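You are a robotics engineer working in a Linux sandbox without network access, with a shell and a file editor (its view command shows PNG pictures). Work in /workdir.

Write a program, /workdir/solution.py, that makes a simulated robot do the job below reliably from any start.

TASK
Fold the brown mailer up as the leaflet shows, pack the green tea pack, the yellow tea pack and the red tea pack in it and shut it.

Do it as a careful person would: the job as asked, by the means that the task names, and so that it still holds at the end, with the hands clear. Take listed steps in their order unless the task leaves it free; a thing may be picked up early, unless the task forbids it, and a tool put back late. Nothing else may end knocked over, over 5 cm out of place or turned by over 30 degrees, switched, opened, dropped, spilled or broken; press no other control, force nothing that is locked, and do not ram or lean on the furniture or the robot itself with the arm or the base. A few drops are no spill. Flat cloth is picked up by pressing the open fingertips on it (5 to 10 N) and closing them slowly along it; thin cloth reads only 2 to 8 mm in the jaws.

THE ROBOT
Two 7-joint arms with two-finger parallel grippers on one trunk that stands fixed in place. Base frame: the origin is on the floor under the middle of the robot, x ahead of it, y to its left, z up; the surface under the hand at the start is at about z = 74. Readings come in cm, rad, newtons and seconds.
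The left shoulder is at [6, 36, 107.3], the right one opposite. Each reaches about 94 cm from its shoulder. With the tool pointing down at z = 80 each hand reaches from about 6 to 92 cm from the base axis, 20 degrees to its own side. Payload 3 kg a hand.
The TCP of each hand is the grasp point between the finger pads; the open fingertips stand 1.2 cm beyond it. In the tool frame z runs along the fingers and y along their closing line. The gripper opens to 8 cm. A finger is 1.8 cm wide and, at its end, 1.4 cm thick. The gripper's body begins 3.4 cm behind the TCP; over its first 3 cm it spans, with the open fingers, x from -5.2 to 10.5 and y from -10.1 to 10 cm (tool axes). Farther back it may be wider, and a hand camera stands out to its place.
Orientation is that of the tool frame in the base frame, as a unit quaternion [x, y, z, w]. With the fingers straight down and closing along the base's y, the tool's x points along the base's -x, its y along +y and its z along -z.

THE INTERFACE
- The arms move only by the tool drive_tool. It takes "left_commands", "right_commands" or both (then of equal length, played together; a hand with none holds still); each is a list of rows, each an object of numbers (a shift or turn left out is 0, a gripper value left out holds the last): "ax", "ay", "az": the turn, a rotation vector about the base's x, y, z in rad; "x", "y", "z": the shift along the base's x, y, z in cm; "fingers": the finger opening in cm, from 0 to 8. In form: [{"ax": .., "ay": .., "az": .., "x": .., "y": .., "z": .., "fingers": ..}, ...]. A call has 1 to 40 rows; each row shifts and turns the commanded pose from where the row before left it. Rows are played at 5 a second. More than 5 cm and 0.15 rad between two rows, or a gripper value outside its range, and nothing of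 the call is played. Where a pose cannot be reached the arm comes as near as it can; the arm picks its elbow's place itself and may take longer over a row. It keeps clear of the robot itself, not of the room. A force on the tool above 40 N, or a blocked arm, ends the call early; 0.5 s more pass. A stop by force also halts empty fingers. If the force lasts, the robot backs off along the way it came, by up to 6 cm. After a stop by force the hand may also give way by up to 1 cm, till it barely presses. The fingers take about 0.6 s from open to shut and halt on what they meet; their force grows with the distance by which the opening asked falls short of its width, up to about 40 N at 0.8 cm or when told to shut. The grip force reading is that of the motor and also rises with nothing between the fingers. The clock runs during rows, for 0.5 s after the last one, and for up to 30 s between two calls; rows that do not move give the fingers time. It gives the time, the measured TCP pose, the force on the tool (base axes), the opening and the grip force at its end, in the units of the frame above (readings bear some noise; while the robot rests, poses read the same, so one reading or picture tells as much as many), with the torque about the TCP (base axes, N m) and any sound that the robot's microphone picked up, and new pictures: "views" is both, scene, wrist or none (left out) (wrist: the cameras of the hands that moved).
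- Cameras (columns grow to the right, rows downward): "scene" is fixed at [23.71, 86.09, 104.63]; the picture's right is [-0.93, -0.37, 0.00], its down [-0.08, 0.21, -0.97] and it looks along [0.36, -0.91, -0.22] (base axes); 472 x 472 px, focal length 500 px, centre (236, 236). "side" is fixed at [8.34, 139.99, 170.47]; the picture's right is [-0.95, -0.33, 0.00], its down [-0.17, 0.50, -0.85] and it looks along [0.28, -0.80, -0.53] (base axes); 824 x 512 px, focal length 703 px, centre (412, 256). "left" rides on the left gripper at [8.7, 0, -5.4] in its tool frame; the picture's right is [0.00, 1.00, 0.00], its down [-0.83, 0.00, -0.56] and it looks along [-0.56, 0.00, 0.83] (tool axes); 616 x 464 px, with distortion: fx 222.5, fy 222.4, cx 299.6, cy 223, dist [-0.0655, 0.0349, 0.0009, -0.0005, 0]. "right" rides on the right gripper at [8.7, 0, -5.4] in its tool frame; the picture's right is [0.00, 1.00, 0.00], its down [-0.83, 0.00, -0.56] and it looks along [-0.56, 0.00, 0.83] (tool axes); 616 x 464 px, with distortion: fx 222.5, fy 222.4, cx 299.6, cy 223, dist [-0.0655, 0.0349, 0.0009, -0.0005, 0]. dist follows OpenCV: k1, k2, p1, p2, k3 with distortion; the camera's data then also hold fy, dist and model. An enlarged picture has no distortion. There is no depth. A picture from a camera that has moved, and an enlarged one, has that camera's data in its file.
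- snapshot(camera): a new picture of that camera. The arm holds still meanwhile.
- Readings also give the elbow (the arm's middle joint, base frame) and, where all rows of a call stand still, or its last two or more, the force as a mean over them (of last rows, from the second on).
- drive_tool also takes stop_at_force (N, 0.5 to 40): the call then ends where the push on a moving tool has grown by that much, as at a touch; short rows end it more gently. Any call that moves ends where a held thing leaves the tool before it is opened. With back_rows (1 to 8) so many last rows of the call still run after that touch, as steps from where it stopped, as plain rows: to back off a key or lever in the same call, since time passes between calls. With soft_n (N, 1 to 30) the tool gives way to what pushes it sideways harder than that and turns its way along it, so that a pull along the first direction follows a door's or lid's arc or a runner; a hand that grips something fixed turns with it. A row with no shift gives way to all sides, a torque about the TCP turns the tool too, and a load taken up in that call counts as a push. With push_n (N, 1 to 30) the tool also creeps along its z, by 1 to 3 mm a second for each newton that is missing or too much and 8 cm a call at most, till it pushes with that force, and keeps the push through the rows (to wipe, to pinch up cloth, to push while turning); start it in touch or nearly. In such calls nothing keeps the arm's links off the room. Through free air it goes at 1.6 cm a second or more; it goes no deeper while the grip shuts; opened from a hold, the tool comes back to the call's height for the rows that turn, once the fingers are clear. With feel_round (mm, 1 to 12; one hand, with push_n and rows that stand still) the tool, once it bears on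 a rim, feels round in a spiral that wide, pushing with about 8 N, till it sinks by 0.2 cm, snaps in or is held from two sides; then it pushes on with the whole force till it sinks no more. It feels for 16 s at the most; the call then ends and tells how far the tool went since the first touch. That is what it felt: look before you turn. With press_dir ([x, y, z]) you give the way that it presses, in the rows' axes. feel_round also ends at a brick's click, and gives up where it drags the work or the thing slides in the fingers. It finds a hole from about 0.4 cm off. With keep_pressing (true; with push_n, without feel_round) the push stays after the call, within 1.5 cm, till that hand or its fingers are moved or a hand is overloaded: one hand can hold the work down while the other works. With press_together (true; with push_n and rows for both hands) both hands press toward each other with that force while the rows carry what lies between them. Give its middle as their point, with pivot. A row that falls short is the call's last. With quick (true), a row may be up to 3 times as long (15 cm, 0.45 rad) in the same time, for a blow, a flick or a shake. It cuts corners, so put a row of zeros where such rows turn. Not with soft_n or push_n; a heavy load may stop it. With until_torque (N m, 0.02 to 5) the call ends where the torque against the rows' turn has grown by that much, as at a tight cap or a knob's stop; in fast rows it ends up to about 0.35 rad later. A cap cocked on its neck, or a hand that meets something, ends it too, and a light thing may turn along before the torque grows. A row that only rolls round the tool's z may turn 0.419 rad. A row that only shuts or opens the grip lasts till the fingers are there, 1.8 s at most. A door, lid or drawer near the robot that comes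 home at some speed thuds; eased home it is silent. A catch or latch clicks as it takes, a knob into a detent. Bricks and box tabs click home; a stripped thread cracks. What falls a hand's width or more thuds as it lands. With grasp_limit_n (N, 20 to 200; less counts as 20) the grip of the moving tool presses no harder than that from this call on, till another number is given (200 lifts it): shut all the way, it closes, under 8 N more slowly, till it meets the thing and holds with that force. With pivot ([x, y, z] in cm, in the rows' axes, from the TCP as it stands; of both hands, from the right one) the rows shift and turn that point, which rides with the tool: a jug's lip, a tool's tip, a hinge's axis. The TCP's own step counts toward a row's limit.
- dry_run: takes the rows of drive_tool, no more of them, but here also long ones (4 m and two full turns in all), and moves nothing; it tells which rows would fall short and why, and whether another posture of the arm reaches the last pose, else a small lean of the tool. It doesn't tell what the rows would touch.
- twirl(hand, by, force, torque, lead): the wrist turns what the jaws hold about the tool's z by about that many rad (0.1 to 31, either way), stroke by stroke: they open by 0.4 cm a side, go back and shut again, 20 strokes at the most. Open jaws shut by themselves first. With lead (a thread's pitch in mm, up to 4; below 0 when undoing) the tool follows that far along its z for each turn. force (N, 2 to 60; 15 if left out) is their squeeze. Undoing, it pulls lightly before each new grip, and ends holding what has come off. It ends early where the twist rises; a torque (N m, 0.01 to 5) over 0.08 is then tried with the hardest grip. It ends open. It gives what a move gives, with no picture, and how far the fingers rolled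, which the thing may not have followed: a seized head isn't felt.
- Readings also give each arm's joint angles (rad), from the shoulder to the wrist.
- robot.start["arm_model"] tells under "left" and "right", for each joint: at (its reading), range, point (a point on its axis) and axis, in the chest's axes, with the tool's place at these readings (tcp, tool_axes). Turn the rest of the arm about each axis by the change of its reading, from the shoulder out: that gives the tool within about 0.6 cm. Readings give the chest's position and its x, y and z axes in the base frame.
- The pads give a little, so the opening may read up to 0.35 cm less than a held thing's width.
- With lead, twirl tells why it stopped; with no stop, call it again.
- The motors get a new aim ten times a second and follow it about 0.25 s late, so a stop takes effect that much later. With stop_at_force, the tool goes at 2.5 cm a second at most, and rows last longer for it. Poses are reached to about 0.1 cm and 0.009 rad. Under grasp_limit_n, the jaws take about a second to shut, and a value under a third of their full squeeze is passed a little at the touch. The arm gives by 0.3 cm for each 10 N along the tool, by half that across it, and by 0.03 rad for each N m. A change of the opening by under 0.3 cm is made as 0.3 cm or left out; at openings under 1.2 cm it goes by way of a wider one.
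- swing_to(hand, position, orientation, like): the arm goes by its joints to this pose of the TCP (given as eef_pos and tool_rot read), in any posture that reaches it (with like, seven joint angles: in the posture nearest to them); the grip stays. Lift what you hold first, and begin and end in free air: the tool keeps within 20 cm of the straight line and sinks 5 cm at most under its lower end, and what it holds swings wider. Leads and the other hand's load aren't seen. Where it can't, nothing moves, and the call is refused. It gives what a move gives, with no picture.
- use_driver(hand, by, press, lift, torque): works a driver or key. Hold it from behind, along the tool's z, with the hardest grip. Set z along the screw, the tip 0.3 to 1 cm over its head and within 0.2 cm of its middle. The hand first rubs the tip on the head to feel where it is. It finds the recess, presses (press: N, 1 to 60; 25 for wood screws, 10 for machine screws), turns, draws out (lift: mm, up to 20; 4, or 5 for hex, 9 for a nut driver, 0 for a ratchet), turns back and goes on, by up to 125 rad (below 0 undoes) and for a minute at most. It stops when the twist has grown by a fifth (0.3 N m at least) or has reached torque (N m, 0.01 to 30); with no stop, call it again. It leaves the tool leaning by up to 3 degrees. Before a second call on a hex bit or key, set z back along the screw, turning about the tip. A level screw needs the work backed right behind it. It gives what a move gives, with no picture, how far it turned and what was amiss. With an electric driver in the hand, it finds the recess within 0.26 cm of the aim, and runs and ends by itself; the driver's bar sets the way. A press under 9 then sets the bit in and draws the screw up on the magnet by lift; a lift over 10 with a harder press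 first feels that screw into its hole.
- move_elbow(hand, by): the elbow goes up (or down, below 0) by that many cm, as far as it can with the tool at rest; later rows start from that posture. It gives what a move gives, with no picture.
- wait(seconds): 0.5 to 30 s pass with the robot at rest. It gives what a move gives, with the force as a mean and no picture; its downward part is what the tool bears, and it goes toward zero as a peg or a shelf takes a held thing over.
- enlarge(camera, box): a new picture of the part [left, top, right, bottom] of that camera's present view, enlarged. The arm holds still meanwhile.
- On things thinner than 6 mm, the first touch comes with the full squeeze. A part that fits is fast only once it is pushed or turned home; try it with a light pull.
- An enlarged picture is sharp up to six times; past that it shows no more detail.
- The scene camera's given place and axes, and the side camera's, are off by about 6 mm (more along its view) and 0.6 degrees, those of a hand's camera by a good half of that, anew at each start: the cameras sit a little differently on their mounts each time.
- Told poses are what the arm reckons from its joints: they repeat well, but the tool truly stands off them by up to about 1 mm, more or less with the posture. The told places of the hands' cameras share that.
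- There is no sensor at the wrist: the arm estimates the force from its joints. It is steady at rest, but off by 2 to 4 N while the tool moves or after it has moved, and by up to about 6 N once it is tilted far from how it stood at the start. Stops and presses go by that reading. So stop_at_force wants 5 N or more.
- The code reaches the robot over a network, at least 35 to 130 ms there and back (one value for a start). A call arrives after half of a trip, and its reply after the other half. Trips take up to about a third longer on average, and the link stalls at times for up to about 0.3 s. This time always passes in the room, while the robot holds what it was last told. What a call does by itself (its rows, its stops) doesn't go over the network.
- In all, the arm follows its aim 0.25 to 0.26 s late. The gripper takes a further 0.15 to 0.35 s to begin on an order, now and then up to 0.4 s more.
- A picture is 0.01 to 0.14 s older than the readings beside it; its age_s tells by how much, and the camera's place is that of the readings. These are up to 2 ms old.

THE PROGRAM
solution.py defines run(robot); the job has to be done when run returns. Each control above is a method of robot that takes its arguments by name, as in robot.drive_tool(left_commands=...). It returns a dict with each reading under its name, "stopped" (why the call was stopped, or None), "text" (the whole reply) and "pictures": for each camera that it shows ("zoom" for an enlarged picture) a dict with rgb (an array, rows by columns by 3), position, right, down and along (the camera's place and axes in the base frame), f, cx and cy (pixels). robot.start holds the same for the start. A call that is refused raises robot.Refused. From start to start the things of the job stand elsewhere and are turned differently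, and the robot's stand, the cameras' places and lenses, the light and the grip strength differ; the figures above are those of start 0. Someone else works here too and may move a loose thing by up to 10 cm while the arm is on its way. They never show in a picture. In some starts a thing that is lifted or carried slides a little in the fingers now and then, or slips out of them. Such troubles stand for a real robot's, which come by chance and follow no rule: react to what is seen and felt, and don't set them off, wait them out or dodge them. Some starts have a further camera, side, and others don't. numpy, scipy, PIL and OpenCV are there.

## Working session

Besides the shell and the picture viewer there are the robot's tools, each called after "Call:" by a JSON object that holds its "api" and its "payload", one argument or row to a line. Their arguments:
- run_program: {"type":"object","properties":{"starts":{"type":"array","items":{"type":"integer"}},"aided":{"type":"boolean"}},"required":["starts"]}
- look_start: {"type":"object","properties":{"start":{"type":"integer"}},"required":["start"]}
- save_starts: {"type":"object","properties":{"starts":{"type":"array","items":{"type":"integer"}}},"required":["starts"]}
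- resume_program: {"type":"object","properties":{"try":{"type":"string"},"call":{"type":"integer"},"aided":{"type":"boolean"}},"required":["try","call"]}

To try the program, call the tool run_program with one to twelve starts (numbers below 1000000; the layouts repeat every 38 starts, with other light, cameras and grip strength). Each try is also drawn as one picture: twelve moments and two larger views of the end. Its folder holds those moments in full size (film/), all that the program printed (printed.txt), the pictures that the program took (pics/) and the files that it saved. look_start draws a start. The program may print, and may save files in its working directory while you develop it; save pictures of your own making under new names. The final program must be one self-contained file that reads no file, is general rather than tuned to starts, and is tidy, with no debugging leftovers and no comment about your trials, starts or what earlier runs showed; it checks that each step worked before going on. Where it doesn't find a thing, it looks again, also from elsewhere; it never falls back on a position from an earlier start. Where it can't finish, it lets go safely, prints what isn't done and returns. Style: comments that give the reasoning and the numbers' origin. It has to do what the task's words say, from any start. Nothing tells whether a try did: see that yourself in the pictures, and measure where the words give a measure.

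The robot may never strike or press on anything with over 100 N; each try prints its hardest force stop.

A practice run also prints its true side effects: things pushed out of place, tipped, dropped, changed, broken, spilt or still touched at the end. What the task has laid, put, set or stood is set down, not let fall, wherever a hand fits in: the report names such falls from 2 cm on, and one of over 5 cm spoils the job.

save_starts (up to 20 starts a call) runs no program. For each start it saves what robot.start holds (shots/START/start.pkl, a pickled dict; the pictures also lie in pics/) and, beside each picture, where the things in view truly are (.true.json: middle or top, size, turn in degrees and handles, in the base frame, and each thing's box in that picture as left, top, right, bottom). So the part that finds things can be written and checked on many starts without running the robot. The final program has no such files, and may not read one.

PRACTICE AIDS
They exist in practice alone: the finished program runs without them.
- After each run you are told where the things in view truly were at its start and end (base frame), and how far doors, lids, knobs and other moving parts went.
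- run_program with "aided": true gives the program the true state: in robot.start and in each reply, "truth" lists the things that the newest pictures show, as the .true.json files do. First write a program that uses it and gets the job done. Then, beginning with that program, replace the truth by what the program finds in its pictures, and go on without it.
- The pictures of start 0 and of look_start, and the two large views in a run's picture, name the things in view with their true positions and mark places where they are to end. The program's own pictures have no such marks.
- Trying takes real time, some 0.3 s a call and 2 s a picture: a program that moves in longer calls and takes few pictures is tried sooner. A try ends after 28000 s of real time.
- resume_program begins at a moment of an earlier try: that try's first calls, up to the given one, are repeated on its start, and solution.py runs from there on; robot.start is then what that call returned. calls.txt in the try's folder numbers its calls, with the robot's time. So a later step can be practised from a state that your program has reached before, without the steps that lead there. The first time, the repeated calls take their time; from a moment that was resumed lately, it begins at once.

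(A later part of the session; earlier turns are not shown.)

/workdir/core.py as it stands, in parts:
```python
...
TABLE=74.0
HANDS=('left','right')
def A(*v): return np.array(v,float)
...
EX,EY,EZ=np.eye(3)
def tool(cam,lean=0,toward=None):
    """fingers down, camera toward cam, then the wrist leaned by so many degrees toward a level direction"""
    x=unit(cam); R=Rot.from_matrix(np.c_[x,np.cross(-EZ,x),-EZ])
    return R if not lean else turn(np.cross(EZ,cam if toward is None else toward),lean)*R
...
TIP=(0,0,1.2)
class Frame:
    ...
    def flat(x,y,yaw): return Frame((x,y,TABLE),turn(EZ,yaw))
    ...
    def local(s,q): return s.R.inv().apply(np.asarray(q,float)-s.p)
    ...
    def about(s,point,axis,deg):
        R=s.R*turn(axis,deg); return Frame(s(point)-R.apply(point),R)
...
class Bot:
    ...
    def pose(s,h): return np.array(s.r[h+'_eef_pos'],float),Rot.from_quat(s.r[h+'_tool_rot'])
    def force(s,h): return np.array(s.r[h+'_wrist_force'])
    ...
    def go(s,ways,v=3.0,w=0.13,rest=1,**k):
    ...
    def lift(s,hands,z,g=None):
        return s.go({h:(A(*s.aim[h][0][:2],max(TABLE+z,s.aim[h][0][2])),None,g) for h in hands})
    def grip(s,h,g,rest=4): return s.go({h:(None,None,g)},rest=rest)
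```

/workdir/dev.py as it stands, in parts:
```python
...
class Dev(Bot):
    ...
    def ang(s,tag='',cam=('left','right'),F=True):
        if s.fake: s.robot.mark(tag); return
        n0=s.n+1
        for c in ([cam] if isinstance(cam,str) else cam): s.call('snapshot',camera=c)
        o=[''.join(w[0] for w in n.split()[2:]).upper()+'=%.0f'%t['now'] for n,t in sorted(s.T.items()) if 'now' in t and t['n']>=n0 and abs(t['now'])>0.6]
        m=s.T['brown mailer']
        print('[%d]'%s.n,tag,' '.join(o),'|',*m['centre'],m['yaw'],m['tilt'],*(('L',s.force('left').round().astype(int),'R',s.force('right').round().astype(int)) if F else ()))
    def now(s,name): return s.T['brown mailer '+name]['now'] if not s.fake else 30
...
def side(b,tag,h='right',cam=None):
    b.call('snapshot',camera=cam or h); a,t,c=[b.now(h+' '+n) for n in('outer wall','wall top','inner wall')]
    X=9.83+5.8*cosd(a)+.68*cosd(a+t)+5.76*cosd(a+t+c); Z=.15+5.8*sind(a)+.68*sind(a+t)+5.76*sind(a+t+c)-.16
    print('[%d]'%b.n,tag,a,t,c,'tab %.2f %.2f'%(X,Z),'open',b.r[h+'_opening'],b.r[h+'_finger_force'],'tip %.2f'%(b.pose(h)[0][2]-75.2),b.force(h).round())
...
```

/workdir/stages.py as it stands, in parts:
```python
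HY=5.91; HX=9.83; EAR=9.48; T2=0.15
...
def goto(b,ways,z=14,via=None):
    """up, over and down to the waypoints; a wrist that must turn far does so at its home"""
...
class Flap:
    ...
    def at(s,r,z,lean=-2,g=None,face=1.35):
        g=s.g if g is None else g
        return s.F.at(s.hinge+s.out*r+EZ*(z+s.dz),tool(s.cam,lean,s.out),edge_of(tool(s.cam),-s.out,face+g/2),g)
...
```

View /workdir/m1.png

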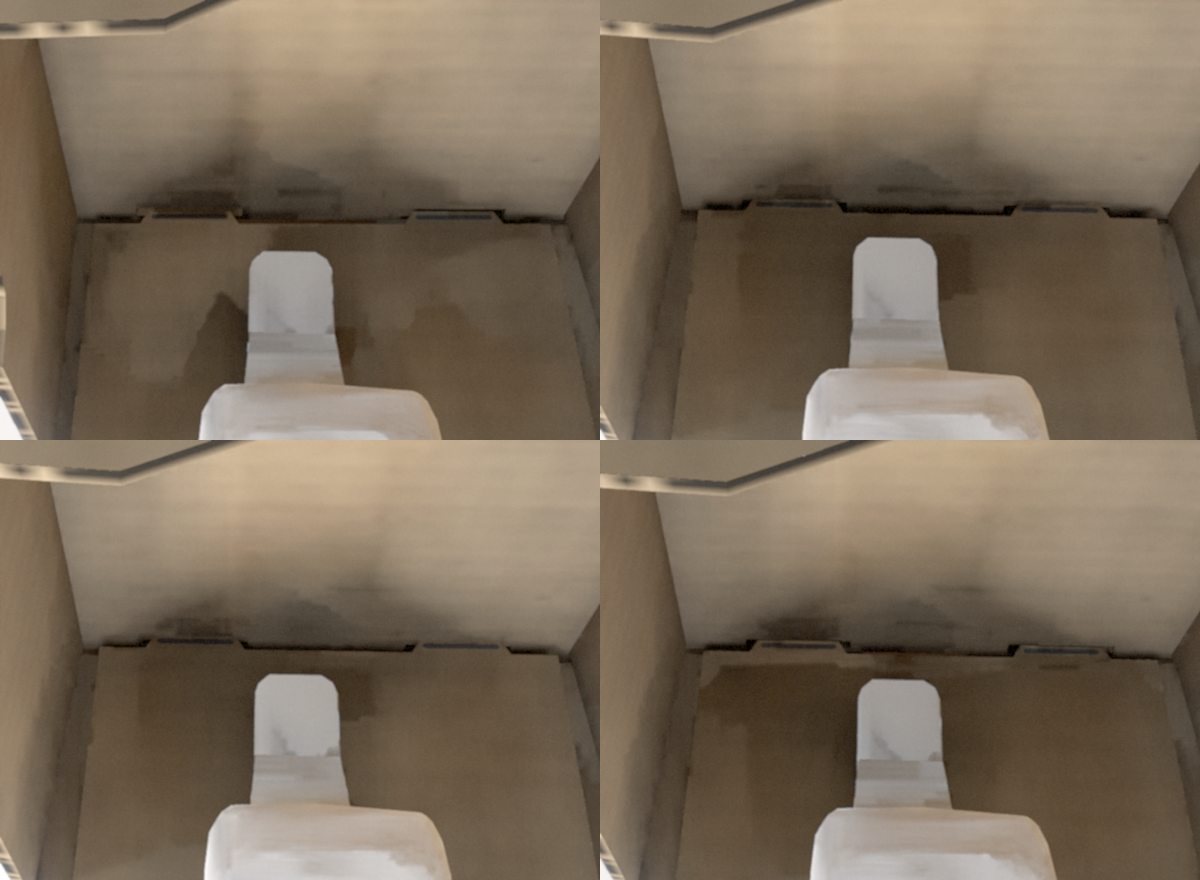

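```bash
cd /workdir && cat > e.py <<'EOF'
def run(robot):
    b=Dev(robot); F=Frame.flat(56.6,0.2,-104); s=1; h='right'; hh='left'
    p,R=b.aim[h]
    def jaws(g,z,dx=0): return (A(p[0],p[1],TABLE+z+1.2)+F.R.apply(EX)*dx,R,g)
    def still(g,z,n=3): b.go({h:[jaws(g,z+0.02),jaws(g,z)]*n},v=0.05,rest=2)
    b.grip(h,3); b.grip(h,1.25); side(b,'1.25')
    b.go({h:jaws(None,0.9)},v=0.15,rest=2); side(b,'pressed')
    still(0,0.9); side(b,'shut')
    still(1.0,0.9,5); side(b,'1.0')
    still(0,0.9); side(b,'shut')
    still(1.25,0.9,5); side(b,'1.25')
    still(0.95,0.9,5); side(b,'.95')
    b.go({h:jaws(None,0.5)},v=0.1,rest=2); side(b,'pressed')
    b.grip(h,4); side(b,'open')
EOF
./mk
```

```text
(no output)
```

Call:
{"api": "resume_program", "payload": {
  "try": "runs/037_start26",
  "call": 140,
  "aided": true
}}

```text
start 26: the program ran to its end; ended at 253 s after 19 calls; force stops 0; side effects: parcel front is still touched; parcel right inner is still touched; parcel left back ear is still touched; parcel right roll is still touched; picture: runs/042_start26/film.png
truly, at the start (base frame, cm): brown mailer middle [59.0, -10.0, 74.1], turned -91.0 degrees; green tea pack middle [79.3, 19.6, 75.5], turned -99.0 degrees; brown mailer inside top [59.4, -10.0, 74.3], turned -91.0 degrees; yellow tea pack middle [70.9, -37.1, 75.5], turned 90.0 degrees; red tea pack middle [87.6, -27.3, 75.5], turned 176.0 degrees; brown mailer left inner wall middle [59.3, 9.1, 74.1], turned to 0.0 degrees (shut 90.0, open 0.0); brown mailer left wall top middle [59.2, 5.9, 74.1], turned to 0.0 degrees (shut 90.0, open 0.0); brown mailer left front ear middle [50.5, 2.2, 74.1], turned to -0.0 degrees (shut 90.0, open 0.0); brown mailer left outer wall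 middle [59.2, 2.7, 74.1], turned to -0.0 degrees (shut 90.0, open 0.0); brown mailer left back ear middle [67.8, 2.0, 74.1], turned to 0.0 degrees (shut 90.0, open 0.0); brown mailer front wall middle [50.3, -9.9, 74.1], turned to -0.0 degrees (shut 90.0, open 0.0); brown mailer right front ear middle [50.2, -22.0, 74.1], turned to -0.0 degrees (shut 90.0, open 0.0); brown mailer right inner wall middle [58.8, -29.2, 74.1], turned to 0.0 degrees (shut 90.0, open 0.0); brown mailer right wall top middle [58.8, -26.0, 74.1], turned to 0.0 degrees (shut 90.0, open 0.0); brown mailer back wall middle [67.8, -10.1, 74.1], turned to -0.0 degrees (shut 90.0, open 0.0); brown mailer left lid wing middle [76.7, 0.6, 74.1], turned to 0.0 degrees (shut 90.0, open 0.0)
truly, at the end (base frame, cm): brown mailer middle [56.7, 0.3, 74.2], turned -104.0 degrees; green tea pack middle [79.3, 19.6, 75.5], turned -99.0 degrees; yellow tea pack middle [70.9, -37.1, 75.5], turned 90.0 degrees; red tea pack middle [87.6, -27.3, 75.5], turned 176.0 degrees; brown mailer right outer wall middle [54.3, -9.3, 77.1], turned to 88.9 degrees (shut 90.0, open 0.0); brown mailer right inner wall middle [54.7, -7.8, 77.7], turned to 93.6 degrees (shut 90.0, open 0.0); brown mailer right front ear middle [51.3, -8.2, 77.0], turned to 89.6 degrees (shut 90.0, open 0.0); brown mailer left front ear middle [55.9, 10.2, 77.0], turned to 90.2 degrees (shut 90.0, open 0.0); brown mailer right wall top middle [54.4, -9.1, 80.2], turned to 66.0 degrees (shut 90.0, open 0.0); brown mailer left outer wall middle [59.7, 12.6, 74.2], turned to 0.3 degrees (shut 90.0, open 0.0); brown mailer front wall middle [51.1, 1.7, 77.2], turned to 91.5 degrees (shut 90.0, open 0.0); brown mailer left back ear middle [62.2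, 8.6, 77.0], turned to 91.0 degrees (shut 90.0, open 0.0); brown mailer left wall top middle [60.5, 15.8, 74.3], turned to 0.0 degrees (shut 90.0, open 0.0); brown mailer right lid wing middle [60.0, -11.7, 85.8], turned to 0.3 degrees (shut 90.0, open 0.0); brown mailer back wall middle [62.4, -1.2, 77.1], turned to 89.8 degrees (shut 90.0, open 0.0); brown mailer left inner wall middle [61.3, 18.9, 74.3], turned to -0.0 degrees (shut 90.0, open 0.0)
truly, parts that move: brown mailer left inner wall turns from 90 (shut) to 0 (open) degrees: 0 at the start, 0 to 0 on the way, -0 at the end; brown mailer left wall top turns from 90 (shut) to 0 (open) degrees: 0 at the start, 0 to 0 on the way, 0 at the end; brown mailer left front ear turns from 90 (shut) to 0 (open) degrees: -0 at the start, -0 to 90.2 on the way, 90.2 at the end; brown mailer left outer wall turns from 90 (shut) to 0 (open) degrees: -0 at the start, -0 to 0.3 on the way, 0.3 at the end; brown mailer left back ear turns from 90 (shut) to 0 (open) degrees: 0 at the start, 0 to 91.3 on the way, 91 at the end; brown mailer front wall turns from 90 (shut) to 0 (open) degrees: -0 at the start, -0 to 91.5 on the way, 91.5 at the end; brown mailer right front ear turns from 90 (shut) to 0 (open) degrees: -0 at the start, -0 to 89.6 on the way, 89.6 at the end; brown mailer right inner wall turns from 90 (shut) to 0 (open) degrees: 0 at the start, 0 to 112.4 on the way, 93.6 at the end
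[3] 1.25 90.0 65.2 112.4 tab 8.97 0.32 open 1.09 2.6 tip 1.95 [-1. -1.  1.]
[5] pressed 89.8 69.6 108.0 tab 8.95 0.28 open 1.12 3.4 tip 1.72 [-7. -4. 19.]
[7] shut 90.0 69.6 110.5 tab 9.20 0.27 open 0.91 36.9 tip 1.72 [-8. -4. 20.]
[9] 1.0 89.8 69.6 107.9 tab 8.94 0.28 open 1.09 12.1 tip 1.71 [-5. -3. 20.]
[11] shut 90.0 69.6 110.5 tab 9.20 0.27 open 0.91 27.2 tip 1.70 [-5. -4. 21.]
[13] 1.25 89.9 69.7 108.5 tab 9.01 0.27 open 1.22 0.0 tip 1.70 [-6. -4. 19.]
[15] .95 89.9 69.6 108.7 tab 9.02 0.27 open 1.04 6.2 tip 1.70 [-4. -4. 19.]
[17] pressed 89.9 69.6 108.7 tab 9.02 0.27 open 1.04 6.0 tip 1.69 [-8. -6. 28.]
[19] open 88.9 66.0 93.6 tab 7.21 0.72 open 4.03 0.2 tip 1.86 [-0.  0.  2.]
```

```bash
cd /workdir && cat > e.py <<'EOF'
def run(robot):
    b=Dev(robot); F=Frame.flat(56.6,0.2,-104); s=1; h='right'; hh='left'
    def probe(X,Y,cam,z1,tag):
        goto(b,{h:F.at((X,Y,2.6),tool(cam),TIP,3)},z=9); o=[]
        for z in(2.0,1.6,1.3,1.0,0.7):
            if z<z1: break
            b.go({h:F.at((X,Y,z),tool(cam),TIP,3)},v=0.15,rest=2); o.append('%.1f:%.2f/%.0f'%(z,b.pose(h)[0][2]-75.2,b.force(h)[2]))
        print(tag,*o); b.ang('',h)
    probe(9.48,-0.77,-EY,0.7,'same')
    probe(9.48,-3.2,-EY,0.7,'front ear')
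    probe(5,-5.8,EX,1.0,'front wall')
EOF
./mk
```

```text
(no output)
```

Call:
{"api": "resume_program", "payload": {
  "try": "runs/037_start26",
  "call": 126,
  "aided": true
}}

```text
start 26: the program ran to its end; ended at 240 s after 26 calls; force stops 0; side effects: parcel front is still touched; parcel left back ear is still touched; picture: runs/043_start26/film.png
truly, at the start (base frame, cm): brown mailer middle [59.0, -10.0, 74.1], turned -91.0 degrees; green tea pack middle [79.3, 19.6, 75.5], turned -99.0 degrees; brown mailer inside top [59.4, -10.0, 74.3], turned -91.0 degrees; yellow tea pack middle [70.9, -37.1, 75.5], turned 90.0 degrees; red tea pack middle [87.6, -27.3, 75.5], turned 176.0 degrees; brown mailer left inner wall middle [59.3, 9.1, 74.1], turned to 0.0 degrees (shut 90.0, open 0.0); brown mailer left wall top middle [59.2, 5.9, 74.1], turned to 0.0 degrees (shut 90.0, open 0.0); brown mailer left front ear middle [50.5, 2.2, 74.1], turned to -0.0 degrees (shut 90.0, open 0.0); brown mailer left outer wall middle [59.2, 2.7, 74.1], turned to -0.0 degrees (shut 90.0, open 0.0); brown mailer left back ear middle [67.8, 2.0, 74.1], turned to 0.0 degrees (shut 90.0, open 0.0); brown mailer front wall middle [50.3, -9.9, 74.1], turned to -0.0 degrees (shut 90.0, open 0.0); brown mailer right front ear middle [50.2, -22.0, 74.1], turned to -0.0 degrees (shut 90.0, open 0.0); brown mailer right inner wall middle [58.8, -29.2, 74.1], turned to 0.0 degrees (shut 90.0, open 0.0); brown mailer right wall top middle [58.8, -26.0, 74.1], turned to 0.0 degrees (shut 90.0, open 0.0); brown mailer back wall middle [67.8, -10.1, 74.1], turned to -0.0 degrees (shut 90.0, open 0.0); brown mailer left lid wing middle [76.7, 0.6,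 74.1], turned to 0.0 degrees (shut 90.0, open 0.0)
truly, at the end (base frame, cm): brown mailer middle [56.6, 0.3, 74.2], turned -104.0 degrees; green tea pack middle [79.3, 19.6, 75.5], turned -99.0 degrees; brown mailer inside top [57.0, 0.2, 74.3], turned -104.0 degrees; yellow tea pack middle [70.9, -37.1, 75.5], turned 90.0 degrees; red tea pack middle [87.6, -27.3, 75.5], turned 176.0 degrees; brown mailer left front ear middle [55.9, 10.2, 76.9], turned to 90.2 degrees (shut 90.0, open 0.0); brown mailer front wall middle [51.0, 1.7, 77.1], turned to 92.3 degrees (shut 90.0, open 0.0); brown mailer right front ear middle [51.2, -8.2, 76.9], turned to 89.5 degrees (shut 90.0, open 0.0); brown mailer left outer wall middle [59.8, 12.6, 74.2], turned to 0.1 degrees (shut 90.0, open 0.0); brown mailer left back ear middle [62.2, 8.6, 76.9], turned to 90.5 degrees (shut 90.0, open 0.0); brown mailer right outer wall middle [53.4, -12.1, 74.2], turned to 0.3 degrees (shut 90.0, open 0.0); brown mailer left wall top middle [60.6, 15.7, 74.2], turned to 0.0 degrees (shut 90.0, open 0.0); brown mailer right back ear middle [57.4, -9.8, 76.9], turned to 89.5 degrees (shut 90.0, open 0.0); brown mailer right wall top middle [52.6, -15.2, 74.2], turned to 0.0 degrees (shut 90.0, open 0.0); brown mailer left inner wall middle [61.4, 18.8, 74.2], turned to -0.0 degrees (shut 90.0, open 0.0); brown mailer back wall middle [62.3, -1.2, 77.1], turned to 90.4 degrees (shut 90.0, open 0.0)
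truly, parts that move: brown mailer left inner wall turns from 90 (shut) to 0 (open) degrees: 0 at the start, 0 to 0 on the way, -0 at the end; brown mailer left wall top turns from 90 (shut) to 0 (open) degrees: 0 at the start, 0 to 0 on the way, 0 at the end; brown mailer left front ear turns from 90 (shut) to 0 (open) degrees: -0 at the start, -0 to 90.2 on the way, 90.2 at the end; brown mailer left outer wall turns from 90 (shut) to 0 (open) degrees: -0 at the start, -0 to 0.1 on the way, 0.1 at the end; brown mailer left back ear turns from 90 (shut) to 0 (open) degrees: 0 at the start, 0 to 91 on the way, 90.5 at the end; brown mailer front wall turns from 90 (shut) to 0 (open) degrees: -0 at the start, -0 to 92.3 on the way, 92.3 at the end; brown mailer right front ear turns from 90 (shut) to 0 (open) degrees: -0 at the start, -0 to 89.6 on the way, 89.5 at the end; brown mailer right inner wall turns from 90 (shut) to 0 (open) degrees: 0 at the start, 0 to 0 on the way, -0 at the end
same 2.0:2.02/2 1.6:1.64/2 1.3:1.30/1 1.0:1.06/1 0.7:0.70/2
[9]  BW=91 FW=92 LBE=91 LFE=90 RBE=90 RFE=90 | 56.7 0.2 74.2 -104.0 1 L [1 3 3] R [0 0 2]
front ear 2.0:2.00/2 1.6:1.64/2 1.3:1.33/1 1.0:1.14/3 0.7:1.05/8
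[18]  BW=90 FW=92 LBE=91 LFE=90 RBE=90 RFE=90 | 56.7 0.2 74.2 -104.0 0 L [3 1 0] R [-2 -1  8]
front wall 2.0:1.97/2 1.6:1.62/2 1.3:1.41/6 1.0:1.37/11
[26]  BW=90 FW=92 LBE=90 LFE=90 RBE=90 RFE=90 | 56.6 0.3 74.2 -104.0 0 L [3 2 1] R [-4 -2 11]
```

```bash
cd /workdir && cat > e.py <<'EOF'
def run(robot):
    b=Dev(robot); F=Frame.flat(56.6,0.2,-104); s=1; h='right'; hh='left'
    p,R=b.aim[h]
    def jaws(g,z,dx=0): return (A(p[0],p[1],TABLE+z+1.2)+F.R.apply(EX)*dx,R,g)
    def still(g,z,n=3): b.go({h:[jaws(g,z+0.02),jaws(g,z)]*n},v=0.05,rest=2)
    def walls(tag): side(b,tag); print('     FW',b.now('front wall'),'BW',b.now('back wall'),b.r['left_opening'],b.force(hh).round())
    b.grip(h,3); b.grip(h,1.25); walls('1.25')
    b.grip(hh,0.65); walls('holder eased')
    b.go({h:jaws(None,1.0)},v=0.15,rest=2); walls('pressed')
    still(0.9,1.0); walls('.9')
    b.grip(h,4); walls('open'); b.grip(hh,2); b.lift(HANDS,14); b.ang('off')
EOF
./mk
```

```text
(no output)
```

Call:
{"api": "resume_program", "payload": {
  "try": "runs/037_start26",
  "call": 140,
  "aided": true
}}

```text
start 26: the program ran to its end; ended at 243 s after 15 calls; force stops 0; side effects: none; picture: runs/044_start26/film.png
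truly, at the start (base frame, cm): brown mailer middle [59.0, -10.0, 74.1], turned -91.0 degrees; green tea pack middle [79.3, 19.6, 75.5], turned -99.0 degrees; brown mailer inside top [59.4, -10.0, 74.3], turned -91.0 degrees; yellow tea pack middle [70.9, -37.1, 75.5], turned 90.0 degrees; red tea pack middle [87.6, -27.3, 75.5], turned 176.0 degrees; brown mailer left inner wall middle [59.3, 9.1, 74.1], turned to 0.0 degrees (shut 90.0, open 0.0); brown mailer left wall top middle [59.2, 5.9, 74.1], turned to 0.0 degrees (shut 90.0, open 0.0); brown mailer left front ear middle [50.5, 2.2, 74.1], turned to -0.0 degrees (shut 90.0, open 0.0); brown mailer left outer wall middle [59.2, 2.7, 74.1], turned to -0.0 degrees (shut 90.0, open 0.0); brown mailer left back ear middle [67.8, 2.0, 74.1], turned to 0.0 degrees (shut 90.0, open 0.0); brown mailer front wall middle [50.3, -9.9, 74.1], turned to -0.0 degrees (shut 90.0, open 0.0); brown mailer right front ear middle [50.2, -22.0, 74.1], turned to -0.0 degrees (shut 90.0, open 0.0); brown mailer right inner wall middle [58.8, -29.2, 74.1], turned to 0.0 degrees (shut 90.0, open 0.0); brown mailer right wall top middle [58.8, -26.0, 74.1], turned to 0.0 degrees (shut 90.0, open 0.0); brown mailer back wall middle [67.8, -10.1, 74.1], turned to -0.0 degrees (shut 90.0, open 0.0); brown mailer left lid wing middle [76.7, 0.6, 74.1], turned to 0.0 degrees (shut 90.0, open 0.0)
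truly, at the end (base frame, cm): brown mailer middle [53.6, 0.5, 78.3], turned -113.0 degrees; green tea pack middle [79.3, 19.6, 75.5], turned -99.0 degrees; brown mailer inside top [54.0, 0.3, 78.1], turned -113.0 degrees; yellow tea pack middle [70.9, -37.1, 75.5], turned 90.0 degrees; red tea pack middle [87.6, -27.3, 75.5], turned 176.0 degrees; brown mailer left front ear middle [56.4, 10.5, 84.9], turned to 72.5 degrees (shut 90.0, open 0.0); brown mailer right inner wall middle [53.5, -11.4, 83.0], turned to 62.7 degrees (shut 90.0, open 0.0); brown mailer right front ear middle [48.6, -7.9, 84.9], turned to 85.1 degrees (shut 90.0, open 0.0); brown mailer right wall top middle [51.4, -13.2, 81.8], turned to 35.9 degrees (shut 90.0, open 0.0); brown mailer front wall middle [50.0, 2.0, 85.3], turned to 52.1 degrees (shut 90.0, open 0.0); brown mailer right outer wall middle [50.5, -10.8, 79.9], turned to 51.7 degrees (shut 90.0, open 0.0); brown mailer left outer wall middle [58.7, 12.2, 78.3], turned to 0.0 degrees (shut 90.0, open 0.0); brown mailer right back ear middle [56.1, -11.3, 76.8], turned to 82.7 degrees (shut 90.0, open 0.0); brown mailer left wall top middle [59.9, 15.2, 78.3], turned to 0.0 degrees (shut 90.0, open 0.0); brown mailer left inner wall middle [61.2, 18.1, 78.4], turned to -0.0 degrees (shut 90.0, open 0.0); brown mailer left back ear middle [63.8, 6.6, 76.8], turned to 87.6 degrees (shut 90.0, open 0.0)
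truly, parts that move: brown mailer left inner wall turns from 90 (shut) to 0 (open) degrees: 0 at the start, 0 to 0 on the way, -0 at the end; brown mailer left wall top turns from 90 (shut) to 0 (open) degrees: 0 at the start, 0 to 0 on the way, 0 at the end; brown mailer left front ear turns from 90 (shut) to 0 (open) degrees: -0 at the start, -0 to 90.2 on the way, 72.5 at the end; brown mailer left outer wall turns from 90 (shut) to 0 (open) degrees: -0 at the start, -0 to 0.3 on the way, 0 at the end; brown mailer left back ear turns from 90 (shut) to 0 (open) degrees: 0 at the start, 0 to 91.3 on the way, 87.6 at the end; brown mailer front wall turns from 90 (shut) to 0 (open) degrees: -0 at the start, -0 to 91.5 on the way, 52.1 at the end; brown mailer right front ear turns from 90 (shut) to 0 (open) degrees: -0 at the start, -0 to 89.8 on the way, 85.1 at the end; brown mailer right inner wall turns from 90 (shut) to 0 (open) degrees: 0 at the start, 0 to 112.4 on the way, 62.7 at the end
[3] 1.25 90.0 65.2 112.4 tab 8.97 0.32 open 1.09 2.6 tip 1.95 [-1. -1.  1.]
     FW 91.5 BW 89.9 0.26 [0. 2. 4.]
[5] holder eased 90.0 65.1 112.1 tab 8.93 0.32 open 1.12 1.7 tip 1.96 [-1. -1.  1.]
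     FW 82.4 BW 82.4 0.73 [ 0.  2. -1.]
[7] pressed 89.9 67.7 109.3 tab 8.90 0.30 open 1.17 3.2 tip 1.71 [-4. -2. 19.]
     FW 82.7 BW 82.7 0.73 [ 0.  2. -1.]
  !! 8 stopped in row 4 (right hand): the held thing left the tool; the commanded pose is now the measured one
[9] .9 90.0 68.8 111.2 tab 9.20 0.28 open 0.88 36.5 tip 1.70 [-1.  0.  3.]
     FW 82.9 BW 82.9 0.73 [ 0.  2. -1.]
[11] open 89.7 64.0 96.4 tab 7.29 0.68 open 4.0 0.2 tip 1.77 [-1. -0.  4.]
     FW 82.4 BW 82.4 0.73 [ 1.  1. -1.]
[15] off FW=52 LBE=88 LFE=72 RBE=83 RFE=85 RIW=63 ROW=52 RWT=36 | 53.6 0.5 78.3 -113.0 44 L [ 2  1 -1] R [-1  0  0]
```

```bash
cd /workdir && cat > e.py <<'EOF'
def run(robot):
    b=Dev(robot); F=Frame.flat(56.6,0.2,-104); s=1; h='right'; hh='left'
    p,R=b.aim[h]; ph,Rh=b.aim[hh]
    def jaws(g,z,dx=0): return (A(p[0],p[1],TABLE+z+1.2)+F.R.apply(EX)*dx,R,g)
    def walls(tag): side(b,tag); print('     FW',b.now('front wall'),'BW',b.now('back wall'),b.T['brown mailer']['tilt'],b.r['left_opening'],b.force(hh).round())
    b.grip(h,3); b.grip(h,1.25); walls('1.25')
    q=F.local(ph); print(q.round(2),np.degrees(np.arcsin((F.R.inv()*Rh).apply(EZ))).round(1))
    for d in(1,2,3,4,5):
        G=F.about((0,-HY,T2),EX,d); b.go({hh:(G(q),G.R*F.R.inv()*Rh)},w=0.01,rest=2); walls('back %d'%d)
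        b.go({h:jaws(None,1.3)},v=0.15,rest=2); walls('   pressed')
        b.go({h:jaws(None,1.9)},v=0.3,rest=1)
EOF
./mk
```

```text
(no output)
```

Call:
{"api": "resume_program", "payload": {
  "try": "runs/037_start26",
  "call": 140,
  "aided": true
}}

```text
start 26: the program ran to its end; ended at 252 s after 28 calls; force stops 0; side effects: parcel front is still touched; parcel right inner is still touched; picture: runs/045_start26/film.png
truly, at the start (base frame, cm): brown mailer middle [59.0, -10.0, 74.1], turned -91.0 degrees; green tea pack middle [79.3, 19.6, 75.5], turned -99.0 degrees; brown mailer inside top [59.4, -10.0, 74.3], turned -91.0 degrees; yellow tea pack middle [70.9, -37.1, 75.5], turned 90.0 degrees; red tea pack middle [87.6, -27.3, 75.5], turned 176.0 degrees; brown mailer left inner wall middle [59.3, 9.1, 74.1], turned to 0.0 degrees (shut 90.0, open 0.0); brown mailer left wall top middle [59.2, 5.9, 74.1], turned to 0.0 degrees (shut 90.0, open 0.0); brown mailer left front ear middle [50.5, 2.2, 74.1], turned to -0.0 degrees (shut 90.0, open 0.0); brown mailer left outer wall middle [59.2, 2.7, 74.1], turned to -0.0 degrees (shut 90.0, open 0.0); brown mailer left back ear middle [67.8, 2.0, 74.1], turned to 0.0 degrees (shut 90.0, open 0.0); brown mailer front wall middle [50.3, -9.9, 74.1], turned to -0.0 degrees (shut 90.0, open 0.0); brown mailer right front ear middle [50.2, -22.0, 74.1], turned to -0.0 degrees (shut 90.0, open 0.0); brown mailer right inner wall middle [58.8, -29.2, 74.1], turned to 0.0 degrees (shut 90.0, open 0.0); brown mailer right wall top middle [58.8, -26.0, 74.1], turned to 0.0 degrees (shut 90.0, open 0.0); brown mailer back wall middle [67.8, -10.1, 74.1], turned to -0.0 degrees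 (shut 90.0, open 0.0); brown mailer left lid wing middle [76.7, 0.6, 74.1], turned to 0.0 degrees (shut 90.0, open 0.0)
truly, at the end (base frame, cm): brown mailer middle [56.4, 0.3, 74.2], turned -105.0 degrees; green tea pack middle [79.3, 19.6, 75.5], turned -99.0 degrees; yellow tea pack middle [70.9, -37.1, 75.5], turned 90.0 degrees; red tea pack middle [87.6, -27.3, 75.5], turned 176.0 degrees; brown mailer right outer wall middle [54.0, -9.2, 77.1], turned to 89.6 degrees (shut 90.0, open 0.0); brown mailer right inner wall middle [54.2, -8.4, 77.4], turned to 106.3 degrees (shut 90.0, open 0.0); brown mailer right front ear middle [50.9, -8.1, 77.0], turned to 89.5 degrees (shut 90.0, open 0.0); brown mailer left front ear middle [55.6, 10.3, 76.9], turned to 90.2 degrees (shut 90.0, open 0.0); brown mailer right wall top middle [54.0, -8.9, 80.1], turned to 69.2 degrees (shut 90.0, open 0.0); brown mailer left outer wall middle [59.6, 12.6, 74.2], turned to 0.4 degrees (shut 90.0, open 0.0); brown mailer front wall middle [50.7, 1.8, 77.0], turned to 89.7 degrees (shut 90.0, open 0.0); brown mailer left back ear middle [62.4, 8.7, 77.2], turned to 87.5 degrees (shut 90.0, open 0.0); brown mailer left wall top middle [60.5, 15.8, 74.2], turned to 0.0 degrees (shut 90.0, open 0.0); brown mailer back wall middle [62.5, -1.3, 77.1], turned to 82.6 degrees (shut 90.0, open 0.0); brown mailer right lid wing middle [60.9, -12.0, 85.8], turned to 0.3 degrees (shut 90.0, open 0.0); brown mailer left inner wall middle [61.3, 18.8, 74.2], turned to -0.0 degrees (shut 90.0, open 0.0)
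truly, parts that move: brown mailer left inner wall turns from 90 (shut) to 0 (open) degrees: 0 at the start, 0 to 0 on the way, -0 at the end; brown mailer left wall top turns from 90 (shut) to 0 (open) degrees: 0 at the start, 0 to 0 on the way, 0 at the end; brown mailer left front ear turns from 90 (shut) to 0 (open) degrees: -0 at the start, -0 to 90.2 on the way, 90.2 at the end; brown mailer left outer wall turns from 90 (shut) to 0 (open) degrees: -0 at the start, -0 to 0.5 on the way, 0.4 at the end; brown mailer left back ear turns from 90 (shut) to 0 (open) degrees: 0 at the start, 0 to 91.3 on the way, 87.5 at the end; brown mailer front wall turns from 90 (shut) to 0 (open) degrees: -0 at the start, -0 to 91.5 on the way, 89.7 at the end; brown mailer right front ear turns from 90 (shut) to 0 (open) degrees: -0 at the start, -0 to 89.6 on the way, 89.5 at the end; brown mailer right inner wall turns from 90 (shut) to 0 (open) degrees: 0 at the start, 0 to 112.4 on the way, 106.3 at the end
[3] 1.25 90.0 65.2 112.4 tab 8.97 0.32 open 1.09 2.6 tip 1.95 [-1. -1.  1.]
     FW 91.5 BW 89.9 1 0.26 [0. 2. 4.]
[-8.13 -5.76  2.75] [ -0.   -3.8 -86.2]
[5] back 1 90.0 65.4 112.4 tab 8.99 0.32 open 1.07 1.8 tip 1.92 [-1.  0.  0.]
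     FW 91.5 BW 89.1 0 0.26 [2. 2. 3.]
[7]    pressed 89.9 69.0 106.8 tab 8.77 0.29 open 1.38 0.5 tip 1.72 [-3. -1. 10.]
     FW 91.5 BW 89.0 0 0.26 [-0.  3.  0.]
[10] back 2 89.6 68.7 106.5 tab 8.72 0.30 open 1.38 0.5 tip 1.87 [0. 1. 0.]
     FW 91.5 BW 86.7 0 0.26 [-0.  1.  2.]
[12]    pressed 89.7 70.0 105.4 tab 8.73 0.29 open 1.38 0.5 tip 1.70 [-3. -0. 11.]
     FW 91.5 BW 86.6 0 0.26 [ 0. -0.  0.]
[15] back 3 89.6 69.8 105.7 tab 8.74 0.29 open 1.38 1.0 tip 1.88 [-1.  3. -0.]
     FW 91.4 BW 84.6 0 0.26 [-0. -1.  1.]
[17]    pressed 89.6 69.9 105.7 tab 8.75 0.29 open 1.38 0.2 tip 1.69 [-2.  1. 10.]
     FW 91.3 BW 84.5 0 0.26 [ 0. -1. -0.]
[20] back 4 89.7 69.6 106.4 tab 8.79 0.29 open 1.38 0.8 tip 1.85 [-1.  2. -1.]
     FW 90.5 BW 82.5 0 0.26 [ 1. -1.  1.]
[22]    pressed 89.6 69.7 106.1 tab 8.77 0.29 open 1.38 0.9 tip 1.69 [-2.  3.  9.]
     FW 90.3 BW 82.6 0 0.26 [ 0. -1.  1.]
[25] back 5 89.7 69.5 106.9 tab 8.83 0.28 open 1.38 0.4 tip 1.87 [ 0.  1. -0.]
     FW 89.8 BW 82.6 0 0.26 [-0.  0.  2.]
[27]    pressed 89.8 69.5 106.6 tab 8.80 0.29 open 1.35 0.2 tip 1.69 [-3. -2. 11.]
     FW 89.7 BW 82.7 0 0.26 [0. 1. 1.]
```

```bash
cd /workdir && cat > e.py <<'EOF'
def run(robot):
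    b=Dev(robot); F=Frame.flat(56.6,0.2,-104); s=1; h='right'; hh='left'
    p,R=b.aim[h]; ph,Rh=b.aim[hh]
    def jaws(g,z,dx=0): return (A(p[0],p[1],TABLE+z+1.2)+F.R.apply(EX)*dx,R,g)
    def still(g,z,n=3): b.go({h:[jaws(g,z+0.02),jaws(g,z)]*n},v=0.05,rest=2)
    def walls(tag): side(b,tag); print('     FW',b.now('front wall'),'BW',b.now('back wall'),b.T['brown mailer']['tilt'],b.r['left_opening'],b.force(hh).round())
    b.grip(h,3); b.grip(h,1.25); walls('1.25')
    q=F.local(ph)
    G=F.about((0,-HY,T2),EX,6); b.go({hh:(G(q),G.R*F.R.inv()*Rh)},w=0.02,rest=2); walls('back')
    b.go({h:jaws(None,1.4)},v=0.15,rest=2); walls('pressed')
    b.grip(h,0); walls('shut')
    b.go({h:jaws(None,0.8)},v=0.15,rest=2); walls('pressed')
    still(1.25,0.8,5); walls('eased')
    b.go({h:jaws(None,0.4)},v=0.1,rest=2); walls('pressed')
    b.grip(h,4); walls('open')
EOF
./mk
```

```text
(no output)
```

Call:
{"api": "resume_program", "payload": {
  "try": "runs/037_start26",
  "call": 140,
  "aided": true
}}

```text
start 26: the program ran to its end; ended at 246 s after 17 calls; force stops 0; side effects: parcel front is still touched; parcel right inner is still touched; parcel right roll is still touched; picture: runs/046_start26/film.png
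truly, at the start (base frame, cm): brown mailer middle [59.0, -10.0, 74.1], turned -91.0 degrees; green tea pack middle [79.3, 19.6, 75.5], turned -99.0 degrees; brown mailer inside top [59.4, -10.0, 74.3], turned -91.0 degrees; yellow tea pack middle [70.9, -37.1, 75.5], turned 90.0 degrees; red tea pack middle [87.6, -27.3, 75.5], turned 176.0 degrees; brown mailer left inner wall middle [59.3, 9.1, 74.1], turned to 0.0 degrees (shut 90.0, open 0.0); brown mailer left wall top middle [59.2, 5.9, 74.1], turned to 0.0 degrees (shut 90.0, open 0.0); brown mailer left front ear middle [50.5, 2.2, 74.1], turned to -0.0 degrees (shut 90.0, open 0.0); brown mailer left outer wall middle [59.2, 2.7, 74.1], turned to -0.0 degrees (shut 90.0, open 0.0); brown mailer left back ear middle [67.8, 2.0, 74.1], turned to 0.0 degrees (shut 90.0, open 0.0); brown mailer front wall middle [50.3, -9.9, 74.1], turned to -0.0 degrees (shut 90.0, open 0.0); brown mailer right front ear middle [50.2, -22.0, 74.1], turned to -0.0 degrees (shut 90.0, open 0.0); brown mailer right inner wall middle [58.8, -29.2, 74.1], turned to 0.0 degrees (shut 90.0, open 0.0); brown mailer right wall top middle [58.8, -26.0, 74.1], turned to 0.0 degrees (shut 90.0, open 0.0); brown mailer back wall middle [67.8, -10.1, 74.1], turned to -0.0 degrees (shut 90.0, open 0.0); brown mailer left lid wing middle [76.7, 0.6, 74.1], turned to 0.0 degrees (shut 90.0, open 0.0)
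truly, at the end (base frame, cm): brown mailer middle [56.5, 0.3, 74.1], turned -104.0 degrees; green tea pack middle [79.3, 19.6, 75.5], turned -99.0 degrees; yellow tea pack middle [70.9, -37.1, 75.5], turned 90.0 degrees; red tea pack middle [87.6, -27.3, 75.5], turned 176.0 degrees; brown mailer right outer wall middle [54.2, -9.4, 77.1], turned to 88.7 degrees (shut 90.0, open 0.0); brown mailer right inner wall middle [54.6, -7.7, 77.6], turned to 94.1 degrees (shut 90.0, open 0.0); brown mailer right front ear middle [51.0, -8.2, 77.0], turned to 89.5 degrees (shut 90.0, open 0.0); brown mailer left front ear middle [55.6, 10.3, 77.0], turned to 90.2 degrees (shut 90.0, open 0.0); brown mailer right wall top middle [54.2, -9.1, 80.1], turned to 63.9 degrees (shut 90.0, open 0.0); brown mailer left outer wall middle [59.6, 12.6, 74.2], turned to 0.3 degrees (shut 90.0, open 0.0); brown mailer front wall middle [50.7, 1.7, 77.0], turned to 88.6 degrees (shut 90.0, open 0.0); brown mailer left back ear middle [62.5, 8.6, 77.3], turned to 88.9 degrees (shut 90.0, open 0.0); brown mailer left wall top middle [60.4, 15.8, 74.2], turned to 0.0 degrees (shut 90.0, open 0.0); brown mailer back wall middle [62.7, -1.3, 77.0], turned to 81.2 degrees (shut 90.0, open 0.0); brown mailer right lid wing middle [61.4, -12.1, 85.7], turned to 0.3 degrees (shut 90.0, open 0.0); brown mailer left inner wall middle [61.1, 18.9, 74.2], turned to -0.0 degrees (shut 90.0, open 0.0)
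truly, parts that move: brown mailer left inner wall turns from 90 (shut) to 0 (open) degrees: 0 at the start, 0 to 0 on the way, -0 at the end; brown mailer left wall top turns from 90 (shut) to 0 (open) degrees: 0 at the start, 0 to 0 on the way, 0 at the end; brown mailer left front ear turns from 90 (shut) to 0 (open) degrees: -0 at the start, -0 to 90.2 on the way, 90.2 at the end; brown mailer left outer wall turns from 90 (shut) to 0 (open) degrees: -0 at the start, -0 to 0.3 on the way, 0.3 at the end; brown mailer left back ear turns from 90 (shut) to 0 (open) degrees: 0 at the start, 0 to 91.3 on the way, 88.9 at the end; brown mailer front wall turns from 90 (shut) to 0 (open) degrees: -0 at the start, -0 to 91.5 on the way, 88.6 at the end; brown mailer right front ear turns from 90 (shut) to 0 (open) degrees: -0 at the start, -0 to 90.9 on the way, 89.5 at the end; brown mailer right inner wall turns from 90 (shut) to 0 (open) degrees: 0 at the start, 0 to 112.4 on the way, 94.1 at the end
[3] 1.25 90.0 65.2 112.4 tab 8.97 0.32 open 1.09 2.6 tip 1.95 [-1. -1.  1.]
     FW 91.5 BW 89.9 1 0.26 [0. 2. 4.]
[5] back 89.8 65.1 110.1 tab 8.73 0.34 open 1.38 0.6 tip 1.93 [-0.  2.  0.]
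     FW 88.8 BW 82.5 0 0.26 [2. 3. 3.]
[7] pressed 89.7 68.1 107.0 tab 8.71 0.31 open 1.38 0.2 tip 1.72 [-4.  1. 10.]
     FW 88.7 BW 82.7 0 0.26 [2. 3. 3.]
[9] shut 90.2 68.8 111.3 tab 9.21 0.27 open 0.91 37.0 tip 1.73 [-3. -1.  7.]
     FW 88.6 BW 82.9 0 0.26 [2. 3. 3.]
[11] pressed 90.3 68.8 111.2 tab 9.19 0.27 open 0.91 36.5 tip 1.72 [-7. -6. 21.]
     FW 88.5 BW 82.9 0 0.26 [4. 3. 1.]
[13] eased 90.5 68.9 109.5 tab 9.03 0.27 open 1.3 0.1 tip 1.69 [-6. -4. 21.]
     FW 88.5 BW 82.9 0 0.26 [3. 4. 2.]
[15] pressed 90.5 69.1 109.3 tab 9.03 0.27 open 1.3 0.1 tip 1.69 [-10.  -7.  30.]
     FW 88.5 BW 83.0 0 0.26 [4. 4. 1.]
[17] open 88.7 63.9 94.1 tab 7.08 0.81 open 4.03 0.3 tip 1.80 [-0.  2.  2.]
     FW 88.6 BW 81.2 0 0.26 [2. 3. 3.]
```

```bash
cd /workdir && cat > e.py <<'EOF'
def run(robot):
    b=Dev(robot); F=Frame.flat(56.6,0.2,-104); s=1; h='right'; hh='left'
    p,R=b.aim[h]; ph,Rh=b.aim[hh]
    def jaws(g,z,dx=0): return (A(p[0],p[1],TABLE+z+1.2)+F.R.apply(EX)*dx,R,g)
    def walls(tag): side(b,tag)
    b.grip(h,3); b.go({h:jaws(None,3.6)},v=0.3); walls('high')
    b.grip(h,1.0); walls('1.0')
    for z in (3.2,2.8,2.4,2.0,1.7,1.3):
        b.go({h:jaws(None,z)},v=0.1,rest=2); walls('z %.1f'%z)
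    b.grip(h,4); walls('open')
EOF
./mk
```

```text
(no output)
```

Call:
{"api": "resume_program", "payload": {
  "try": "runs/037_start26",
  "call": 140,
  "aided": true
}}

```text
start 26: the program ran to its end; ended at 246 s after 19 calls; force stops 0; side effects: parcel front is still touched; parcel right inner is still touched; parcel left back ear is still touched; parcel right roll is still touched; picture: runs/047_start26/film.png
truly, at the start (base frame, cm): brown mailer middle [59.0, -10.0, 74.1], turned -91.0 degrees; green tea pack middle [79.3, 19.6, 75.5], turned -99.0 degrees; brown mailer inside top [59.4, -10.0, 74.3], turned -91.0 degrees; yellow tea pack middle [70.9, -37.1, 75.5], turned 90.0 degrees; red tea pack middle [87.6, -27.3, 75.5], turned 176.0 degrees; brown mailer left inner wall middle [59.3, 9.1, 74.1], turned to 0.0 degrees (shut 90.0, open 0.0); brown mailer left wall top middle [59.2, 5.9, 74.1], turned to 0.0 degrees (shut 90.0, open 0.0); brown mailer left front ear middle [50.5, 2.2, 74.1], turned to -0.0 degrees (shut 90.0, open 0.0); brown mailer left outer wall middle [59.2, 2.7, 74.1], turned to -0.0 degrees (shut 90.0, open 0.0); brown mailer left back ear middle [67.8, 2.0, 74.1], turned to 0.0 degrees (shut 90.0, open 0.0); brown mailer front wall middle [50.3, -9.9, 74.1], turned to -0.0 degrees (shut 90.0, open 0.0); brown mailer right front ear middle [50.2, -22.0, 74.1], turned to -0.0 degrees (shut 90.0, open 0.0); brown mailer right inner wall middle [58.8, -29.2, 74.1], turned to 0.0 degrees (shut 90.0, open 0.0); brown mailer right wall top middle [58.8, -26.0, 74.1], turned to 0.0 degrees (shut 90.0, open 0.0); brown mailer back wall middle [67.8, -10.1, 74.1], turned to -0.0 degrees (shut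 90.0, open 0.0); brown mailer left lid wing middle [76.7, 0.6, 74.1], turned to 0.0 degrees (shut 90.0, open 0.0)
truly, at the end (base frame, cm): brown mailer middle [56.6, 0.2, 74.3], turned -104.0 degrees; green tea pack middle [79.3, 19.6, 75.5], turned -99.0 degrees; yellow tea pack middle [70.9, -37.1, 75.5], turned 90.0 degrees; red tea pack middle [87.6, -27.3, 75.5], turned 176.0 degrees; brown mailer right outer wall middle [54.2, -9.4, 77.2], turned to 88.3 degrees (shut 90.0, open 0.0); brown mailer right inner wall middle [54.6, -7.8, 77.7], turned to 93.8 degrees (shut 90.0, open 0.0); brown mailer right front ear middle [51.2, -8.2, 77.0], turned to 89.5 degrees (shut 90.0, open 0.0); brown mailer left front ear middle [55.9, 10.2, 77.0], turned to 90.2 degrees (shut 90.0, open 0.0); brown mailer right wall top middle [54.3, -9.2, 80.2], turned to 66.0 degrees (shut 90.0, open 0.0); brown mailer left outer wall middle [59.8, 12.6, 74.3], turned to 0.3 degrees (shut 90.0, open 0.0); brown mailer front wall middle [51.0, 1.7, 77.2], turned to 91.5 degrees (shut 90.0, open 0.0); brown mailer left back ear middle [62.4, 8.6, 77.2], turned to 89.8 degrees (shut 90.0, open 0.0); brown mailer left wall top middle [60.6, 15.7, 74.3], turned to 0.0 degrees (shut 90.0, open 0.0); brown mailer right lid wing middle [60.7, -12.0, 85.8], turned to 0.3 degrees (shut 90.0, open 0.0); brown mailer back wall middle [62.6, -1.3, 77.1], turned to 85.8 degrees (shut 90.0, open 0.0); brown mailer left inner wall middle [61.4, 18.8, 74.3], turned to -0.0 degrees (shut 90.0, open 0.0)
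truly, parts that move: brown mailer left inner wall turns from 90 (shut) to 0 (open) degrees: 0 at the start, 0 to 0 on the way, -0 at the end; brown mailer left wall top turns from 90 (shut) to 0 (open) degrees: 0 at the start, 0 to 0 on the way, 0 at the end; brown mailer left front ear turns from 90 (shut) to 0 (open) degrees: -0 at the start, -0 to 90.2 on the way, 90.2 at the end; brown mailer left outer wall turns from 90 (shut) to 0 (open) degrees: -0 at the start, -0 to 0.3 on the way, 0.3 at the end; brown mailer left back ear turns from 90 (shut) to 0 (open) degrees: 0 at the start, 0 to 91.3 on the way, 89.8 at the end; brown mailer front wall turns from 90 (shut) to 0 (open) degrees: -0 at the start, -0 to 91.5 on the way, 91.5 at the end; brown mailer right front ear turns from 90 (shut) to 0 (open) degrees: -0 at the start, -0 to 90 on the way, 89.5 at the end; brown mailer right inner wall turns from 90 (shut) to 0 (open) degrees: 0 at the start, 0 to 111.3 on the way, 93.8 at the end
[3] high 87.8 61.7 93.2 tab 6.82 1.01 open 2.99 0.9 tip 3.59 [-0.  2. -1.]
[5] 1.0 90.1 65.6 111.3 tab 8.90 0.32 open 1.04 2.9 tip 3.57 [-1. -2. -0.]
[7] z 3.2 90.1 66.4 110.9 tab 8.93 0.31 open 1.04 2.7 tip 3.35 [-2. -2.  4.]
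[9] z 2.8 90.0 67.7 110.4 tab 9.01 0.29 open 1.04 2.0 tip 2.88 [-0. -1.  4.]
[11] z 2.4 90.0 68.0 110.3 tab 9.03 0.29 open 1.04 2.1 tip 2.45 [-1. -2.  5.]
[13] z 2.0 90.0 68.4 110.3 tab 9.07 0.28 open 1.01 1.4 tip 2.04 [ 0. -1.  3.]
  !! 14 stopped in row 1 (right hand): the held thing left the tool; the commanded pose is now the measured one
[15] z 1.7 90.0 68.5 110.4 tab 9.09 0.28 open 1.01 1.7 tip 2.01 [0. 1. 1.]
[17] z 1.3 89.9 69.3 109.4 tab 9.06 0.27 open 1.04 2.1 tip 1.80 [-4. -3. 14.]
[19] open 88.3 66.0 93.8 tab 7.24 0.74 open 4.03 0.3 tip 1.92 [-0.  1.  2.]
```

```bash
cd /workdir && cat > e.py <<'EOF'
def run(robot):
    b=Dev(robot); F=Frame.flat(56.6,0.2,-104); s=1; h='right'; hh='left'
    p,R=b.aim[h]; ph,Rh=b.aim[hh]
    def jaws(g,z,dx=0): return (A(p[0],p[1],TABLE+z+1.2)+F.R.apply(EX)*dx,R,g)
    def walls(tag): side(b,tag); print('      ',b.now('front wall'),b.now('back wall'),F.R.inv().apply(b.force(h)).round(),F.R.inv().apply(b.force(hh)).round())
    b.go({h:jaws(None,2.6)},v=0.3); b.grip(h,3); walls('3')
    for dx in(0.9,1.15,1.35):
        b.go({h:jaws(None,2.6,dx)},v=0.1,rest=2); walls('dx %.2f'%dx)
    for z in (2.0,1.5,1.1):
        b.go({h:jaws(None,z,dx)},v=0.1,rest=2); walls('z %.1f'%z)
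    b.go({h:jaws(None,1.6,0)},v=0.3,rest=2); walls('back'); b.lift([h],10); walls('off')
EOF
./mk
```

```text
(no output)
```

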